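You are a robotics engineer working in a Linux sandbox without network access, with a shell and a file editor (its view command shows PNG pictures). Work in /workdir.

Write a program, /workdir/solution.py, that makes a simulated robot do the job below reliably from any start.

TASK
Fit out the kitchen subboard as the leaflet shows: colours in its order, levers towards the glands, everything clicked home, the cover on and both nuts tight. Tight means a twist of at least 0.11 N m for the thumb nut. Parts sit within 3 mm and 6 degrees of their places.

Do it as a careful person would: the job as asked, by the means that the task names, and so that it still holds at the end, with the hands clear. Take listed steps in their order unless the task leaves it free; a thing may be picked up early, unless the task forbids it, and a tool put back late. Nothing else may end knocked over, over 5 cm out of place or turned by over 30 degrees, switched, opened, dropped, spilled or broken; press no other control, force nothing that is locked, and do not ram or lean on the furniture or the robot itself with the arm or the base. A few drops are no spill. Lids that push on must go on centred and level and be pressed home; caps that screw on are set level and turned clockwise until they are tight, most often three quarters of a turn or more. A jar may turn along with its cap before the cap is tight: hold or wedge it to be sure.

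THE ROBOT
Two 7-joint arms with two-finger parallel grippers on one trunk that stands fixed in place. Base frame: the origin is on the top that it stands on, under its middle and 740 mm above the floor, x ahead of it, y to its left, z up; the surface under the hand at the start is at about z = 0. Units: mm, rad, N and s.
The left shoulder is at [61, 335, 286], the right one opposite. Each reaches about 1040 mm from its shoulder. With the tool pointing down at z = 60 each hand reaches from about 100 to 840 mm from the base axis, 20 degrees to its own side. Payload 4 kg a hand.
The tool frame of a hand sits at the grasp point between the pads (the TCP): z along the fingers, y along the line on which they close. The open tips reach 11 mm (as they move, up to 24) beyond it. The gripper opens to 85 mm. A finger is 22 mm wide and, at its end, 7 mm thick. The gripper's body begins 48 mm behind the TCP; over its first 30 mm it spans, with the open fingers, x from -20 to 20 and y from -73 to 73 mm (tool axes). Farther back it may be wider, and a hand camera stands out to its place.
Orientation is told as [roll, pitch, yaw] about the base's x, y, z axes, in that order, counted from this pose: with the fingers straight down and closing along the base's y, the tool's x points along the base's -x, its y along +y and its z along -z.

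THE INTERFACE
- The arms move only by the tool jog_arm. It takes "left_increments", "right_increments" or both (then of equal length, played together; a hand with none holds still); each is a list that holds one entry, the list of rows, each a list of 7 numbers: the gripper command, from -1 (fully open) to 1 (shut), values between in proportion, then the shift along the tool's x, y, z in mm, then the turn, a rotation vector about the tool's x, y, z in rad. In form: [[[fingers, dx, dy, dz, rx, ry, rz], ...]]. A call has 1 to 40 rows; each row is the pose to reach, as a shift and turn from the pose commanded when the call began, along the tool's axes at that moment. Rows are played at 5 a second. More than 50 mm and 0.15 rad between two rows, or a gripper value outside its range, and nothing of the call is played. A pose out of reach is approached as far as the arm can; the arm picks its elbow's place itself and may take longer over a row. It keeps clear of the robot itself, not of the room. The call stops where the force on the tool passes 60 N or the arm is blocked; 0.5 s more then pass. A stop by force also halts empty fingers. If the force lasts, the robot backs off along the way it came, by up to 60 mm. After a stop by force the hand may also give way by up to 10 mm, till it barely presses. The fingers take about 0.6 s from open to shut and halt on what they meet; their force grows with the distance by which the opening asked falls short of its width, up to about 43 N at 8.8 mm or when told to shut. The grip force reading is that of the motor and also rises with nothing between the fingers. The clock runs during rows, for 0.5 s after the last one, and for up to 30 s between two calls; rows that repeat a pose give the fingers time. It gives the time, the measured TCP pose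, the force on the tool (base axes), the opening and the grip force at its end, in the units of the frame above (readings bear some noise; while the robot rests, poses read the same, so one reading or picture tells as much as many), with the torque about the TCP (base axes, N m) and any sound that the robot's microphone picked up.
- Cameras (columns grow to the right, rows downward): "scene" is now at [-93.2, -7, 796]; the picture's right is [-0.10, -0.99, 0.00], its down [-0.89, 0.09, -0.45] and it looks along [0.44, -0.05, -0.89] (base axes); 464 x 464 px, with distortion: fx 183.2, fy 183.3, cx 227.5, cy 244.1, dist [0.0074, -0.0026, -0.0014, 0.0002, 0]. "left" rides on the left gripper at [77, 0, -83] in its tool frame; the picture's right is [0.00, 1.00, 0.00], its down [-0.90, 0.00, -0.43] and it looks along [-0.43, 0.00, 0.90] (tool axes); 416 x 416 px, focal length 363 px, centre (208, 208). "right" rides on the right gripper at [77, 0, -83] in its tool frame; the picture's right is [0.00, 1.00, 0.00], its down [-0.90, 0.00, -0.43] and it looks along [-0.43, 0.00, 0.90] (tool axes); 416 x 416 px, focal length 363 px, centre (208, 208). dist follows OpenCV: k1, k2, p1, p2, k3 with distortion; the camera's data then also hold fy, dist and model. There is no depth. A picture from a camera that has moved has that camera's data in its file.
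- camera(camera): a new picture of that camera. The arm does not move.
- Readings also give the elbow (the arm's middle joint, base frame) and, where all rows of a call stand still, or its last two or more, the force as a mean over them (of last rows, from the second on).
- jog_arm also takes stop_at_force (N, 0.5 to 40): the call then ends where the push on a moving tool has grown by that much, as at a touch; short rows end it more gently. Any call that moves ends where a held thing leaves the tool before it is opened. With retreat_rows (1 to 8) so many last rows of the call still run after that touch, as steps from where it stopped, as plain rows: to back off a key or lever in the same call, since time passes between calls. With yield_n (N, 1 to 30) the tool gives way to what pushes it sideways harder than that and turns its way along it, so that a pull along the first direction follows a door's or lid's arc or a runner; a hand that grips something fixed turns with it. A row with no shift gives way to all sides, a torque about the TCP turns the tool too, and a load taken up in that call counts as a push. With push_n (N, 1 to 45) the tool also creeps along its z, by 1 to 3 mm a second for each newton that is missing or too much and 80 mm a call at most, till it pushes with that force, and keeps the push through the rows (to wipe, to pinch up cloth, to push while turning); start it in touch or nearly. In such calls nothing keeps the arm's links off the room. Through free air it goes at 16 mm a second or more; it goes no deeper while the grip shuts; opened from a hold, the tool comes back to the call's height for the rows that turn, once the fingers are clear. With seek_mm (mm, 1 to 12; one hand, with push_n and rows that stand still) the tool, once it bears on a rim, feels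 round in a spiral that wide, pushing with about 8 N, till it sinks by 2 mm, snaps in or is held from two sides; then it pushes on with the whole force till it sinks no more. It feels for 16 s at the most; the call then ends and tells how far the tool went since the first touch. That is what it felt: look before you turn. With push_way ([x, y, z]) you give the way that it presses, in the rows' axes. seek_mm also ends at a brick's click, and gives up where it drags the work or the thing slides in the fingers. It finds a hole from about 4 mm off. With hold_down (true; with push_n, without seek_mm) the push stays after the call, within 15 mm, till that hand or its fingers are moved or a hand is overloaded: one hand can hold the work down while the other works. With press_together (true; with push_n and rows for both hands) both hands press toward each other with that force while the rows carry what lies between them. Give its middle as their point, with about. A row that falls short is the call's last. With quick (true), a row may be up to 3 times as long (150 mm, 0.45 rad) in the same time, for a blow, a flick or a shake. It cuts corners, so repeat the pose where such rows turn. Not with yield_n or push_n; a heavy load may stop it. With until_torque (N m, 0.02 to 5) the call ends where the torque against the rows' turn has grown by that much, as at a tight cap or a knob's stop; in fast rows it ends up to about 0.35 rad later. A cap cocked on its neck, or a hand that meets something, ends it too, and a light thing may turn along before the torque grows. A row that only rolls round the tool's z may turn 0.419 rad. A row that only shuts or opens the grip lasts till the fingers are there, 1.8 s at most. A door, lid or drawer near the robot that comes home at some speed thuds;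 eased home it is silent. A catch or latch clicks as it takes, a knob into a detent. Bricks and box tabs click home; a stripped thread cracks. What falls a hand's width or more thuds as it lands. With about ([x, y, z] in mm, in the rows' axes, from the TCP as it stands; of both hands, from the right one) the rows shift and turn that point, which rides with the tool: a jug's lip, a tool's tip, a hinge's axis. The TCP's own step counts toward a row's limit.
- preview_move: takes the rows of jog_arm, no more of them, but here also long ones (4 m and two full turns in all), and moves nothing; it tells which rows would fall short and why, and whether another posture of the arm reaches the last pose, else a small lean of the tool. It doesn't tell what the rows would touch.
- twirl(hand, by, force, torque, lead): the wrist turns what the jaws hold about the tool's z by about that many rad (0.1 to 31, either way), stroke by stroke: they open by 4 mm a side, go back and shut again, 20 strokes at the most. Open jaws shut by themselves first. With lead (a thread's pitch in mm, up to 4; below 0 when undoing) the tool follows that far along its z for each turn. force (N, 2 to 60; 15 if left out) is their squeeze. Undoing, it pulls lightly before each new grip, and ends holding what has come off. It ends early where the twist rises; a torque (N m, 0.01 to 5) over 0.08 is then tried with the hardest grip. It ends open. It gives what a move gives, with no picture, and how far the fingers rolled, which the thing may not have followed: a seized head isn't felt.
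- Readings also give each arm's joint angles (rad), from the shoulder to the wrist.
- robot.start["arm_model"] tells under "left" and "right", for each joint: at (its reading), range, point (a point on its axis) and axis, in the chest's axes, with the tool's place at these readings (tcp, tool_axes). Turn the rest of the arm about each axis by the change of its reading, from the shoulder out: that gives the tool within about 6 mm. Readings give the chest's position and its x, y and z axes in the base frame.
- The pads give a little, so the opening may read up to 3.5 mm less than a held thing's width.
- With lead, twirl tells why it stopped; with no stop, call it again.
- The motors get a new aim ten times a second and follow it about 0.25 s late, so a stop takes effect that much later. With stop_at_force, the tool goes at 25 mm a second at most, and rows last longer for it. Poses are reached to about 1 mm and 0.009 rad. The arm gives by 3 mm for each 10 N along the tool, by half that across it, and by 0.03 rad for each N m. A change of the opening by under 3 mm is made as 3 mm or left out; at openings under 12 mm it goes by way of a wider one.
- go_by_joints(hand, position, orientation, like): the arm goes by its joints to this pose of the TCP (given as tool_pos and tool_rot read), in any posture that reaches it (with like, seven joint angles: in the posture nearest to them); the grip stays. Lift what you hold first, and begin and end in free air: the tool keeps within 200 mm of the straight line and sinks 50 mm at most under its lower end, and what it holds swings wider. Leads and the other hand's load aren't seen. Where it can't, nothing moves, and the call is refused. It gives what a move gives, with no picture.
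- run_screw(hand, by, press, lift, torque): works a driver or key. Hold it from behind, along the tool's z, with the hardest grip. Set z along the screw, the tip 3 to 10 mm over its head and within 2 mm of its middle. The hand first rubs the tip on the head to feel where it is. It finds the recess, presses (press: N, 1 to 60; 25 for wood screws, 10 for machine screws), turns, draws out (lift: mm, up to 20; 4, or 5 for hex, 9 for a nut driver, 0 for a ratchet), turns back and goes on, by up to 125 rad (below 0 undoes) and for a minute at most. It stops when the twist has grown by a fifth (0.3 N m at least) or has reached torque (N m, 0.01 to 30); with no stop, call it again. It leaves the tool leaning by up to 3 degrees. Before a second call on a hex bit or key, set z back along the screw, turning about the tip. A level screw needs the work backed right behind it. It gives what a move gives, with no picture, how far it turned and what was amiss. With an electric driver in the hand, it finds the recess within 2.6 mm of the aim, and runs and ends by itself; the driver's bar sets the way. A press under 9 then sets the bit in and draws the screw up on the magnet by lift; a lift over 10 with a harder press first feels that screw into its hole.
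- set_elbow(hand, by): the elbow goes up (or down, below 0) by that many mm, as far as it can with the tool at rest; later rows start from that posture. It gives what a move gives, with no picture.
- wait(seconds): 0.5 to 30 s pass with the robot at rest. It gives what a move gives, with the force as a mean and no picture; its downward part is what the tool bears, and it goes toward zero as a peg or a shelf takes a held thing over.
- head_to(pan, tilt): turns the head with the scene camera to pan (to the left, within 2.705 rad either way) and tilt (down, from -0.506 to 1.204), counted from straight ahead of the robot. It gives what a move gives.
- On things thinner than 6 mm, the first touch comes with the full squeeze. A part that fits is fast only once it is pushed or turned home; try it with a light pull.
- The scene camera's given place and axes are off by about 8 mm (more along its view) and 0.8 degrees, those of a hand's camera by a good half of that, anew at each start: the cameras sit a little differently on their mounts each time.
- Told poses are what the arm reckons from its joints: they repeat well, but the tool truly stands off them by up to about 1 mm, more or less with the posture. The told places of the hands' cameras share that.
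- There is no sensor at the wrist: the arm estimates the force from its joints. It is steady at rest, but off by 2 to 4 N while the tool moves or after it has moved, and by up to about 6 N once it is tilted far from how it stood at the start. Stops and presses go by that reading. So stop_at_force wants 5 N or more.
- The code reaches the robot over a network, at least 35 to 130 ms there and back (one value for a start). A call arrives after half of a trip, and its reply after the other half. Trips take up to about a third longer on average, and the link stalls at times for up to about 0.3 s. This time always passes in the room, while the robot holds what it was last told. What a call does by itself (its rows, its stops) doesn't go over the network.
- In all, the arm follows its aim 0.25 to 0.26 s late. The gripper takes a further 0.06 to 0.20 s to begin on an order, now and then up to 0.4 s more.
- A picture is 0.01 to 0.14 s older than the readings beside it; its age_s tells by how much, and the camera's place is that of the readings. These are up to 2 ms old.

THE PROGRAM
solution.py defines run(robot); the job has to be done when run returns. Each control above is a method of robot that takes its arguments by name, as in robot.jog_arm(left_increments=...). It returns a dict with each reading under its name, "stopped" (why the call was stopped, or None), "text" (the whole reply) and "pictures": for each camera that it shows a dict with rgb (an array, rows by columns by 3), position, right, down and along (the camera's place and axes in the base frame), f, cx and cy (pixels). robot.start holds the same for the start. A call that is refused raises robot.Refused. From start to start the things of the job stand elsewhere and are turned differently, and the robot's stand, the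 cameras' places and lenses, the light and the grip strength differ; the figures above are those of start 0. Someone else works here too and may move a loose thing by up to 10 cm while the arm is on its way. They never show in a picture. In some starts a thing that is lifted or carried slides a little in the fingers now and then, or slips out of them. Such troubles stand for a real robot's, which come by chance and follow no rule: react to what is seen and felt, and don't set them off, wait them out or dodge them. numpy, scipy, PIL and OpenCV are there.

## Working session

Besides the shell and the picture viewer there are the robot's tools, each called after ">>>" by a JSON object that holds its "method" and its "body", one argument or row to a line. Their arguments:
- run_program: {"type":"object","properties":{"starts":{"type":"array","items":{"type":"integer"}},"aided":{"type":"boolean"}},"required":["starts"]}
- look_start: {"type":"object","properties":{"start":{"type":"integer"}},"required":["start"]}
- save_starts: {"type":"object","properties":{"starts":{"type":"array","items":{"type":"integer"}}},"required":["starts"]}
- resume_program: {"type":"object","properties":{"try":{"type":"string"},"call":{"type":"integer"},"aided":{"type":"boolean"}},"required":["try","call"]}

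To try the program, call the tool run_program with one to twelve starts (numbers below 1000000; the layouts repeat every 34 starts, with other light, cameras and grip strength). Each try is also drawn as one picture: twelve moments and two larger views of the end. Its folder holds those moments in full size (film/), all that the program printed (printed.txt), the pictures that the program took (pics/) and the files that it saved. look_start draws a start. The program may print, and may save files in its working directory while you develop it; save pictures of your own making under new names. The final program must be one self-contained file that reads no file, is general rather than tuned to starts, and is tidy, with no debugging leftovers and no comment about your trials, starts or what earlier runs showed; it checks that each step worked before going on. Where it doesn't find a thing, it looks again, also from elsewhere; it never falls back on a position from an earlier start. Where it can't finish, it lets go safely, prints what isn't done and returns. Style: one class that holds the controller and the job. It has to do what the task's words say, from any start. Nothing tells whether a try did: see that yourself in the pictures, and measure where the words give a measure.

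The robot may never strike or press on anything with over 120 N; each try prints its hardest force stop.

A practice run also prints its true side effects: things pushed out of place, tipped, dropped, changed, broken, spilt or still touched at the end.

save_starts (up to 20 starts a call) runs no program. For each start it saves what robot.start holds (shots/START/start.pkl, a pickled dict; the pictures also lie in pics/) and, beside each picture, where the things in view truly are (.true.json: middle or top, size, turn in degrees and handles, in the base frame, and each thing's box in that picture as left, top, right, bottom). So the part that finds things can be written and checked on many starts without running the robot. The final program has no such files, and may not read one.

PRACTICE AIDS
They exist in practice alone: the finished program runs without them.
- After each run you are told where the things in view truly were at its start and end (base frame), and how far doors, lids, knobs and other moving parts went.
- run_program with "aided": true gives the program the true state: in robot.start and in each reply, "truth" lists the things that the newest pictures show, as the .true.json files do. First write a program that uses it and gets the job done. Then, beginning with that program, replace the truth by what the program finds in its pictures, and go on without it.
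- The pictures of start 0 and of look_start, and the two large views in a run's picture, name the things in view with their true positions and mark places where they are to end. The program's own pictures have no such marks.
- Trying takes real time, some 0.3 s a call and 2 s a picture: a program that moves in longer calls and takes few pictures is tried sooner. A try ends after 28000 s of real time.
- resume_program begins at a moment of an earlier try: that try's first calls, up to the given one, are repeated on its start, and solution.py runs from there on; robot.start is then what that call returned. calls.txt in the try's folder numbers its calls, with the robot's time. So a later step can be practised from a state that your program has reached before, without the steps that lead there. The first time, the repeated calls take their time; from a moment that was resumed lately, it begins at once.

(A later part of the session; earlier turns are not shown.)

```bash
cd /workdir; ls; wc -l dev/src/*.py
```

```text
build.sh
dev
pics
runs
shots
solution.py
start0
   205 dev/src/00_head.py
   127 dev/src/10_shapes.py
   104 dev/src/20_robot.py
   107 dev/src/30_vision.py
   228 dev/src/35_edges.py
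   273 dev/src/40_parts.py
   118 dev/src/42_strays.py
   143 dev/src/45_grasps.py
   907 dev/src/50_job.py
  2212 total
```

```bash
cd /workdir; cat dev/src/50_job.py | head -480
```

```text
# ------------------------------------------------------------------------------------------- job

MOST_VIEWS = 20
NUT_TORQUE = 0.3


def require(condition, trouble):
    """Ends the attempt at hand unless something holds."""
    if not condition:
        raise RuntimeError(trouble)


def name_of(thing):
    return COLOUR_NAMES[thing.tint] + thing.shape.name


def is_sure(thing):
    return thing.inspected or thing.score > 0.42


class Fitter:
    """The controller and the job."""

    def __init__(self, robot):
        self.robot = robot
        self.reading = dict(robot.start)
        chest = pose(self.reading["chest position"])
        chest[:3, :3] = np.transpose(self.reading["chest axes"])
        self.arms = [Record(hand=hand, chain=chain_of(self.reading["arm_model"][hand], chest), aim=self.tool(hand),
                            mount=None, opening=WIDEST_OPENING, held=None, exit=[], parked=False, setbacks=[])
                     for hand in SHOULDERS]
        self.enclosure = self.leaflet = self.cells = self.outlooks = None
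        self.steps = leaflet_steps()
        self.seated, self.loose, self.last_seen, self.empty_places = [], [], [], []
        self.clicks, self.random = 0, np.random.default_rng(0)

    # ---- readings and short moves

    def call(self, control, **arguments):
        reply = getattr(self.robot, control)(**arguments)
        self.reading.update(reply)
        self.clicks += "snap" in (reply.get("heard") or "")
        return reply

    def tool(self, hand):
        """The measured pose of a hand."""
        tool = pose(self.reading[hand + "_tool_pos"])
        tool[:3, :3] = Rotation.from_euler("xyz", self.reading[hand + "_tool_rot"]).as_matrix()
        return tool @ TOOL_DOWN

    def check_load(self, arm):
        """Ends the attempt if what a hand held has slipped out or toppled in the fingers."""
        held, reading = arm.held, arm.hand + "_gripper_width"
        if held and (self.reading["stopped"] and held.rough or not held.rough and self.reading[reading] < held.width - 5):
            self.call("wait", seconds=1)
        width = self.reading[reading]
        if held and width < 4:
            self.last_seen.append(self.tool(arm.hand)[:3, 3])
            arm.held = None
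            raise RuntimeError(f"the {name_of(held)} slipped out")
        if held and not held.rough and width < held.width - 5:
            held.rough = True
            raise RuntimeError(f"the {name_of(held)} has toppled in the fingers")

    def follow(self, arm, poses, rest=1, **options):
        """Moves a hand straight through poses. Returns whether it got to the last one without a stop."""
        rows = [row for leg in zip([arm.aim] + poses, poses) for row in between(*leg, 30)] + poses[-1:] * rest
        steps = [inverse(arm.aim) @ row for row in rows[:40]]
        grip = 1 - 2 * arm.opening / WIDEST_OPENING
        increments = [[grip, *step[:3, 3].tolist(), *turn_of(step).tolist()] for step in steps]
        stopped = self.call("jog_arm", **{arm.hand + "_increments": [increments]}, **options)["stopped"]
        arm.aim, arm.parked = self.tool(arm.hand), False
        distance, angle = apart(poses[-1], arm.aim)
        if not stopped and distance < 1.8 and angle < 0.016:
            error = inverse(poses[-1]) @ arm.aim
            arm.aim = poses[-1] @ pose(0.3 * error[:3, 3], 0.3 * turn_of(error))
        self.check_load(arm)
        return not stopped and distance < 4 and angle < 0.04

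    def set_opening(self, arm, opening):
        if opening != arm.opening:
            arm.opening = min(opening, WIDEST_OPENING)
            self.follow(arm, [arm.aim])

    def creep(self, arm, poses):
        """Moves a hand through poses near other things, and ends the attempt where it is held up."""
        arrived = self.follow(arm, poses, stop_at_force=10)
        if not arrived and math.dist(arm.aim[:3, 3], poses[-1][:3, 3]) > 3:
            arm.setbacks.append(poses[-1])
            raise RuntimeError("the hand was held up on its way")

    def withdraw(self, arm):
        """Takes a hand back up from among the things on the table."""
        higher = [tool for tool in arm.exit if tool[2, 3] > arm.aim[2, 3] + 1]
        if higher:
            self.follow(arm, higher)
        arm.exit = []

    def settle(self, arm, frame):
        """Brings what a hand holds to a pose as exactly as the arm can."""
        goal, corners = frame @ inverse(arm.held.pose), arm.held.shape.outline
        for _ in range(2):
            arm.aim = self.tool(arm.hand)
            errors = moved(arm.aim @ arm.held.pose, corners) - moved(frame, corners)
            if abs(errors[:, :2]).max() < 0.6:
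                return
            self.follow(arm, [goal], stop_at_force=10)

    def press(self, arm, force, seconds):
        """Presses straight down, a little harder still if a click is due and doesn't come, and eases off."""
        self.follow(arm, [arm.aim], rest=5 * seconds, push_n=force, push_way=(-arm.aim[2, :3]).tolist())
        if force == CLICK_FORCE and not self.clicks:
            self.follow(arm, [pose(-depth * Z) @ arm.aim for depth in (1, 2, 3)], rest=4)
        for _ in range(3):
            left = self.reading[arm.hand + "_wrist_force"][2]
            if left > 6:
                self.follow(arm, [pose(0.35 * left * Z) @ arm.aim])

    # ---- the room

    def body(self, things):
        """The robot's trunk, the enclosure with what is in it, the leaflet and some loose things."""
        things = [self.enclosure, self.leaflet] + self.seated + things
        return joined([TRUNK] + [placed(thing.pose, thing.shape.body) for thing in things])

    def others(self, thing):
        return [other for other in self.loose if other is not thing]

    def scene(self, loose, slack=0.0):
        """All that a hand must keep clear of, grown by margins, with points along its edges."""
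        things = [(thing, 1.2 - slack) for thing in [self.enclosure] + self.seated]
        things += [(self.leaflet, 8 - slack)] + [(thing, 3 - slack) for thing in loose]
        bodies = [grown(placed(thing.pose, thing.shape.body), margin) for thing, margin in things]
        bodies += [grown(TRUNK, 7 - slack), grown(TABLE_TOP, 1 - slack), grown(placed(self.enclosure.pose, WALLS), 20)]
        return Record(body=joined(bodies), bare=self.body(loose), rail=self.enclosure.pose[:3, 0],
                      around={arm.hand: self.around(arm) for arm in self.arms},
                      points=np.vstack([moved(thing.pose, thing.shape.outline) for thing, _ in things]),
                      margins=np.concatenate([np.full(len(thing.shape.outline), margin) for thing, margin in things]))

    def arm_now(self, arm, whole=True):
        """An arm as it stands, with its whole hand or only the fingers."""
        hand = hand_model(round(min(self.reading[arm.hand + "_gripper_width"], WIDEST_OPENING)))
        return arm_body(arm.hand, self.reading[arm.hand + "_elbow"], self.tool(arm.hand),
                        hand.body if whole else hand.fingers)

    def around(self, arm):
        """What stands in an arm's way high over the table: the tall things, and the other arm where it waits."""
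        other = next(other for other in self.arms if other is not arm)
        home = self.home(other)
        elbow = postures(other.hand, home[None])[2][-1, 0]
        return Record(tall=self.tall_things(), rival=arm_body(other.hand, elbow, home, hand_model(85).body))

    def home(self, arm):
        """Where a hand waits: folded away to its own side, as far as the walls allow."""
        goals = [drawn_in(arm.hand, MIRROR[arm.hand] * angle, radius=280 if angle > 0.8 else 210)
                 for angle in np.radians(np.arange(-25, 96, 10))]
        walls = placed(self.enclosure.pose, WALLS)
        room = [gaps(walls, moved(goal, hand_model(85).sparse)).min() > 20 for goal in goals[1:]]
        return goals[(room + [False]).index(False)]

    def tall_things(self):
        things = [self.leaflet] + [thing for thing in self.loose if thing.stray]
        return joined([TRUNK, placed(self.enclosure.pose, WALLS)] + [placed(thing.pose, thing.shape.body) for thing in things])

    def on_free_table(self, points):
        """Which points lie over the table, beside the enclosure and the leaflet."""
        x, y, _ = moved(inverse(self.enclosure.pose), points).T
        across, back, _ = moved(inverse(self.leaflet.pose), points).T
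        inside = (TABLE_X[0] < x) & (x < TABLE_X[1]) & (TABLE_Y[0] < y) & (y < TABLE_Y[1] - 10)
        return inside & ((abs(x) > 140) | (abs(y) > 90)) & ((abs(across) > 210) | (back < 0) | (back > 193))

    # ---- long moves

    def leeway(self, arm, angles, world):
        """How much room an arm and its load have to spare at some joint angles."""
        shoulder, elbow, wrist, tool = limbs(arm.chain, angles)
        points = hand_model(round(arm.held.width if arm.held else arm.opening)).sparse
        if arm.held:
            points = np.vstack([points, moved(arm.held.pose, arm.held.shape.outline)])
        points = moved(tool, points)
        upper_arm, forearm = np.linspace(shoulder, elbow, 10), np.linspace(elbow, wrist, 8)
        to_own_arm = np.linalg.norm(points[::4, None] - upper_arm[:7], axis=2).min()
        to_links = gaps(world, np.vstack([upper_arm[5:], forearm]), 90).min()
        return min(points[:, 2].min() - TRAVEL_HEIGHT, gaps(world, points).min() - 15, to_links - 58, to_own_arm - 75)

    def waypoints(self, arm, goal, start, end, extra):
        """Postures that may help an arm from one to another: raised, drawn in, and some taken at random."""
        tools = [pose(lift * Z) @ tool for tool in (arm.aim, goal) for lift in (50, 120, 220)]
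        for share, lift in itertools.product((1 / 3, 1 / 2, 2 / 3), (5, 30)):
            tool = limbs(arm.chain, start + share * (end - start))[3]
            tools.append(pose((arm.aim + share * (goal - arm.aim) - tool)[2, 3] * Z + lift * Z) @ tool)
        ends = [bearing_of(arm.hand, tool) for tool in (arm.aim, goal)]
        for bearing, yaw in ends + [np.mean(ends, 0)]:
            tools += [drawn_in(arm.hand, bearing, yaw + turn, *place) for turn in (-1.5, 0, 1.5, 3)
                      for place in ((190, 300), (290, 340), (330, 170), (480, 200), (430, 380))]
        for share in self.random.uniform(-0.4, 1.4, extra).clip(0, 1):
            change = self.random.normal((0, -0.25, 0, 0, 0, 0, 0), (0.25, 0.25, 0, 0.3, 0.3, 0.3, 0.3))
            tools.append(limbs(arm.chain, start + share * (end - start) + change)[3])
        angles, ease, _ = postures(arm.hand, np.array(tools))
        return angles[ease > 0]

    def route(self, arm, goal, extra=0):
        """Joint angles that lead an arm to a pose, with nothing in the way from each to the next."""
        world = joined([self.tall_things()] + [self.arm_now(other) for other in self.arms if other is not arm])
        start, end = np.array(self.reading[arm.hand + "_joint angles"]), postures(arm.hand, goal[None])[0][0]
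        least = min(self.leeway(arm, start, world), self.leeway(arm, end, world), 0) - 3
        nodes = np.array([start, end] + [row for row in self.waypoints(arm, goal, start, end, extra)
                                         if self.leeway(arm, row, world) > least])
        changes = abs(nodes[:, None] - nodes)
        levels = np.array([limbs(arm.chain, row)[3][2, 3] for row in nodes]) * bool(arm.held)
        costs = changes.max(2) + 0.15 * changes.sum(2) + 0.3 + abs(levels[:, None] - levels) / 150

        @lru_cache(None)
        def is_clear(first, second):
            rows = np.linspace(nodes[first], nodes[second], math.ceil(changes[first, second].max() / 0.06) + 1)
            return all(self.leeway(arm, row, world) > least for row in rows)

        while (onward := dijkstra(costs, indices=1, return_predecessors=True)[1])[0] >= 0:
            path = [0]
            while path[-1] != 1:
                path.append(onward[path[-1]])
            blocked = next((leg for leg in zip(path, path[1:]) if not is_clear(*leg)), None)
            if not blocked:
                return nodes[path]
            costs[blocked] = costs[blocked[::-1]] = np.inf
        if not extra:
            return self.route(arm, goal, 120)
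        arm.setbacks.append(goal)
        raise RuntimeError("no clear way for the arm was found")

    def reach(self, arm, angles, tool=None, splits=3):
        """Moves an arm to some joint angles; in halves if the robot won't go there in one sweep."""
        tool = limbs(arm.chain, angles)[3] if tool is None else tool
        orientation = Rotation.from_matrix((tool @ TOOL_DOWN)[:3, :3]).as_euler("xyz")
        try:
            self.call("go_by_joints", hand=arm.hand, position=tool[:3, 3].tolist(),
                      orientation=orientation.tolist(), like=angles.tolist())
        except self.robot.Refused:
            half_way = (angles + self.reading[arm.hand + "_joint angles"]) / 2
            return splits and self.reach(arm, half_way, None, splits - 1) and self.reach(arm, angles, tool, splits - 1)
        arm.aim, arm.parked = self.tool(arm.hand), False
        self.check_load(arm)
        distance, angle = apart(tool, arm.aim)
        return distance < 5 and angle < 0.05

    def swing(self, arm, goal):
        """Takes a hand through free air to a pose, by its joints."""
        route, stations = self.route(arm, goal), []
        for first, second in zip(route, route[1:]):
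            count = max(1, math.ceil(max(abs(second - first)[:2].max(), abs(second - first)[4] / 1.5) / 1.2))
            stations += list(np.linspace(first, second, count + 1)[1:])
        if not (all(self.reach(arm, angles) for angles in stations[:-1]) and self.reach(arm, stations[-1], goal)):
            arm.setbacks.append(goal)
            raise RuntimeError("the arm didn't get where it should")

    def travel(self, arm, goal):
        """Takes a hand to a pose, with the other arm out of the way."""
        for other in self.arms:
            if other is not arm:
                self.park(other)
        self.swing(arm, goal)

    def park(self, arm):
        if not arm.parked:
            self.swing(arm, self.home(arm))
            arm.parked = True

    def seconds_to(self, arm, angles):
        """About how long an arm takes to get to each of some postures."""
        changes = abs(angles - self.reading[arm.hand + "_joint angles"]).max(1)
        return 6 + changes / 0.35 + 15 * arm.parked

    # ---- looking

    def picture(self, arm):
        """A view from a hand's camera."""
        view = view_of(self.call("camera", camera=arm.hand)["pictures"][arm.hand])
        view.tool = self.tool(arm.hand)
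        if arm.mount is None:
            arm.mount, arm.lens = inverse(view.tool) @ view.camera, view
        view.camera = view.tool @ arm.mount
        view.colours = np.float32(view.rgb) @ OPPONENTS.T
        view.robot = depth_map(view, joined([TRUNK] + [self.arm_now(other, other is not arm) for other in self.arms]), 3)
        return view

    def viewpoints(self, arm, points, distances, slants, turns):
        """Tool poses from which a hand's camera has one of some points in the middle of its picture."""
        tools, around = [], self.around(arm)
        for point, distance, slant, turn in itertools.product(points, distances, slants, range(turns)):
            tool = turned(Z, turn * math.tau / turns) @ turned(Y, 0.4445 - slant) @ TOOL_DOWN
            camera = tool @ NOMINAL_MOUNT
            tools.append(pose(point - distance * camera[:3, 2] - camera[:3, 3]) @ tool)
        tools = np.array(tools)
        tools = tools[(postures(arm.hand, tools)[1] > 10) & roomy(arm.hand, tools, around)]
        hands = ((tool, moved(tool, hand_model(85).sparse)) for tool in tools)
        return [tool for tool, hand in hands if hand[:, 2].min() > HOVER_HEIGHT and gaps(around.tall, hand).min() > 25]

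    def look_from(self, arm, tool):
        """A view from a tool pose; None if the arm can't get there."""
        try:
            self.set_opening(arm, WIDEST_OPENING)
            self.travel(arm, tool)
        except RuntimeError:
            return None
        return self.picture(arm)

    def find_enclosure(self):
        """Draws the arms in, and finds the enclosure and the leaflet with the head camera."""
        for arm in self.arms:
            goal = drawn_in(arm.hand, *bearing_of(arm.hand, arm.aim), height=380)
            self.follow(arm, [pose((380 - arm.aim[2, 3]) * Z) @ arm.aim, goal])
        view = view_of(self.call("camera", camera="scene")["pictures"]["scene"])
        found = spot_enclosure(view)[0]
        choices = [(*spot_leaflet(view, way), way) for way in (found, found @ turned(Z, math.pi))]
        _, leaflet, enclosure = max(choices, key=lambda choice: choice[0])
        self.enclosure, self.leaflet = Record(shape=ENCLOSURE, pose=enclosure), Record(shape=LEAFLET, pose=leaflet)

    def calibrate(self, arm):
        """Finds a hand camera's true mount and the enclosure's pose from views that differ much."""
        middle = moved(self.enclosure.pose, 20 * Z)
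        tools = np.array(self.viewpoints(arm, [middle], (270, 370), (-0.25, 0, 0.25, 0.45, 0.7), 16))
        cameras = tools @ NOMINAL_MOUNT
        tools = tools[cast(self.tall_things(), cameras[:, :3, 3], cameras[:, :3, 2], 25)[0] > 380]
        traits = np.c_[tools[:, :3, 0], 1.6 * tools[:, :3, 2], tools[:, 2, 3] / 200]
        chosen, views = [tools[:, 2, 2].argmin()], []
        for count in (7, 11, 16):
            while len(chosen) < count:
                chosen.append(np.linalg.norm(traits[:, None] - traits[chosen], axis=2).min(1).argmax())
            left = list(tools[chosen[len(views):]])
            while left:
                nearest = self.seconds_to(arm, postures(arm.hand, np.array(left))[0]).argmin()
                views.append(self.look_from(arm, left.pop(nearest)))
            usable = [view for view in views if view]
            first = calibrated(usable, arm.mount, self.enclosure.pose)
            if second := first and calibrated(usable, *first):
                arm.mount, self.enclosure.pose = second
                return usable
        raise RuntimeError("the enclosure wasn't found")

    def survey(self):
        """Finds the enclosure, the leaflet and the parts."""
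        self.find_enclosure()
        views = [view for arm in self.arms for view in self.calibrate(arm)]
        near = [view for view in views if in_sight(view, moved(self.leaflet.pose, LEAFLET.outline)).mean() > 0.12]
        if near:
            frame = best_nearby(near, LEAFLET, self.leaflet.pose, np.arange(-24, 25, 2), np.radians(np.arange(-4, 4.1, 0.5)))
            self.leaflet.pose = fitted(near, LEAFLET, frame, (6, 4, 2))
        cells = moved(self.enclosure.pose, grid(np.arange(-660, 661, 40), np.arange(-380, 441, 40), [15]))
        self.cells = cells[self.on_free_table(cells)]
        self.outlooks = [self.outlooks_of(arm) for arm in self.arms]
        for count in range(len(views)):
            self.take_stock(views[:count + 1])
        self.explore(40, views, [])

    def covered(self, view, world):
        """Which cells of the table a view shows well."""
        rays = view.camera[:3, 3] - self.cells
        steep = rays[:, 2] > 0.72 * np.linalg.norm(rays, axis=1)
        seen = steep & within(view, projected(view, self.cells), 25)
        seen[seen] = in_sight(view, self.cells[seen], world)
        return seen

    def outlooks_of(self, arm):
        """Poses from which a hand may look over the table, and the cells that each shows."""
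        points = moved(self.enclosure.pose, grid(np.linspace(-560, 560, 9), np.linspace(-300, 340, 6), [0]))
        tools = np.array(self.viewpoints(arm, points, (330, 440), (0.05, 0.3, 0.55), 6))
        angles, world, cells = postures(arm.hand, tools)[0], grown(self.tall_things(), 6), []
        for tool, row in zip(tools, angles):
            shoulder, elbow, wrist, _ = limbs(arm.chain, row)
            own = [beam(shoulder, elbow, 60), beam(elbow, wrist, 55), placed(tool, hand_model(85).fingers)]
            view = Record(camera=tool @ arm.mount, focal=arm.lens.focal, centre=arm.lens.centre,
                          size=arm.lens.size, robot=NO_ROBOT)
            cells.append(self.covered(view, joined([world] + own)))
        return Record(arm=arm, tools=tools, angles=angles, cells=np.array(cells, np.float32))

    def take_stock(self, views, doubted=None):
        """Brings the map of loose things up to date with the last of some views.

        A thing that isn't found again stays, unless the bare table shows in its place or it lies where a
        doubted one did.
        """
        view, fixed = views[-1], self.body([])
        prepare(view, self.enclosure.pose)
        expected, kept = [], []
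        for thing in self.loose:
            weak = not thing.stray and (doubted is not None and overlap(thing, doubted) or is_gone(view, thing, fixed))
            if weak or not thing.stray and in_sight(view, moved(thing.pose, thing.shape.outline), fixed).mean() > 0.7:
                expected.append((thing, weak))
            else:
                kept.append(thing)
        found = sightings(views, self.body(kept), self.on_free_table, [thing for thing, _ in expected])
        for thing, weak in expected:
            again = [other for other in found if overlap(other, thing)]
            for other in again:
                if other.shape is thing.shape:
                    other.tint, other.inspected = other.tint or thing.tint, thing.inspected
                    other.score = max(other.score, thing.score)
            if not again and weak:
                self.last_seen.append(middle_of(thing))
            elif not again:
                kept.append(thing)
        self.loose = kept + found

    def candidates(self, step):
        """The loose things that may serve for a step, the surest first."""
        things = [thing for thing in self.loose if thing.shape is step.shape and thing.tint == step.tint]
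        return sorted(things, key=lambda thing: -thing.score)

    def missing(self):
        """The steps for which no part is known."""
        names = [name_of(step) for step in self.steps]
        known = [name_of(thing) for thing in self.loose if is_sure(thing)]
        return [step for k, step in enumerate(self.steps) if known.count(names[k]) < names[:k + 1].count(names[k])]

    def forget(self, thing):
        """Takes a thing off the map, so that it is looked for anew."""
        self.loose = self.others(thing)
        self.last_seen.append(middle_of(thing))

    def explore(self, most_views, views, places):
        """Looks over the table till all parts are known, first near some places. Adds to the views so far."""
        distances = np.linalg.norm(self.cells - self.enclosure.pose[:3, 3], axis=1)
        chances = 0.1 + np.exp(-(distances / 600) ** 4)
        for place in places:
            chances += 40 * np.exp(-(np.linalg.norm((self.cells - place)[:, :2], axis=1) / 110) ** 2)
        for view in views:
            chances[self.covered(view, self.body([]))] *= 0.25
        appeal = [np.ones(len(outlook.tools)) for outlook in self.outlooks]
        for _ in range(most_views):
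            if not (missing := self.missing()):
                break
            unsure = [thing for thing in self.loose for step in missing if thing.shape is step.shape
                      and not thing.inspected and (thing.tint is None if step.tint != thing.tint else not is_sure(thing))]
            if unsure:
                self.inspect(max(unsure, key=lambda thing: thing.score))
                continue
            merits = [weights * (outlook.cells @ chances) / self.seconds_to(outlook.arm, outlook.angles)
                      for outlook, weights in zip(self.outlooks, appeal)]
            side = int(np.argmax([merit.max() for merit in merits]))
            outlook, tool = self.outlooks[side], self.outlooks[side].tools[merits[side].argmax()]
            appeal[side] *= 1 - np.exp(-((outlook.tools - tool)[:, :3] ** 2 @ (2, 2, 2, 1e-4)).sum(1))
            if view := self.look_from(outlook.arm, tool):
                views[:] = views[-MOST_VIEWS:] + [view]
                self.take_stock(views)
                chances[self.covered(view, self.body([]))] *= 0.25

    def close_views(self, middle, loose, arms, count, distances=(220, 290, 380)):
        """Arms and tool poses for looking at a point past some things, each from another side."""
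        world = self.body(loose)
        choices = [(arm, tool) for arm in arms
                   for tool in self.viewpoints(arm, [middle], distances, (-0.2, 0.1, 0.3, 0.5, 0.7), 10)]
        cameras = np.array([tool @ arm.mount for arm, tool in choices]).reshape(-1, 4, 4)
        ranges, rays = np.linalg.norm(cameras[:, :3, 3] - middle, axis=1), cameras[:, :3, 2]
        costs = np.array([self.seconds_to(arm, postures(arm.hand, tool[None])[0])[0] for arm, tool in choices])
        costs += ranges / 6 + 60 * rays[:, 2] + 200 * (cast(world, cameras[:, :3, 3], rays, 6)[0] < ranges - 20)
        for _ in choices[:count]:
            best = costs.argmin()
            costs += 50 * np.exp(-(np.linalg.norm(rays - rays[best], axis=1) / 0.35) ** 2)
            yield choices[best]

    def look_round(self, middle, loose, count, distances=(220, 290, 380)):
        """Views of a point from several sides, each taken when it is asked for."""
        choices = self.close_views(middle, loose, self.arms, count, distances)
        return (view for choice in choices if (view := self.look_from(*choice)))

    def inspect(self, thing):
        """Makes sure what a thing is and how it lies. One that hides its colour is taken for a missing one."""
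        views = list(self.look_round(middle_of(thing), self.others(thing), 2))
        for count in range(len(views)):
            self.take_stock(views[:count + 1], thing if count == len(views) - 1 else None)
        for other in self.loose:
            if other is thing or overlap(other, thing):
                tints = (step.tint for step in self.missing() if step.shape is other.shape)
                other.tint, other.inspected = other.tint or next(tints, None), True

    def hunt(self, place):
        """Looks closely round a place for missing parts that lie askew, on or in other things.

        Those that are plain to see go on the map. Returns the best guesses for the others.
        """
```

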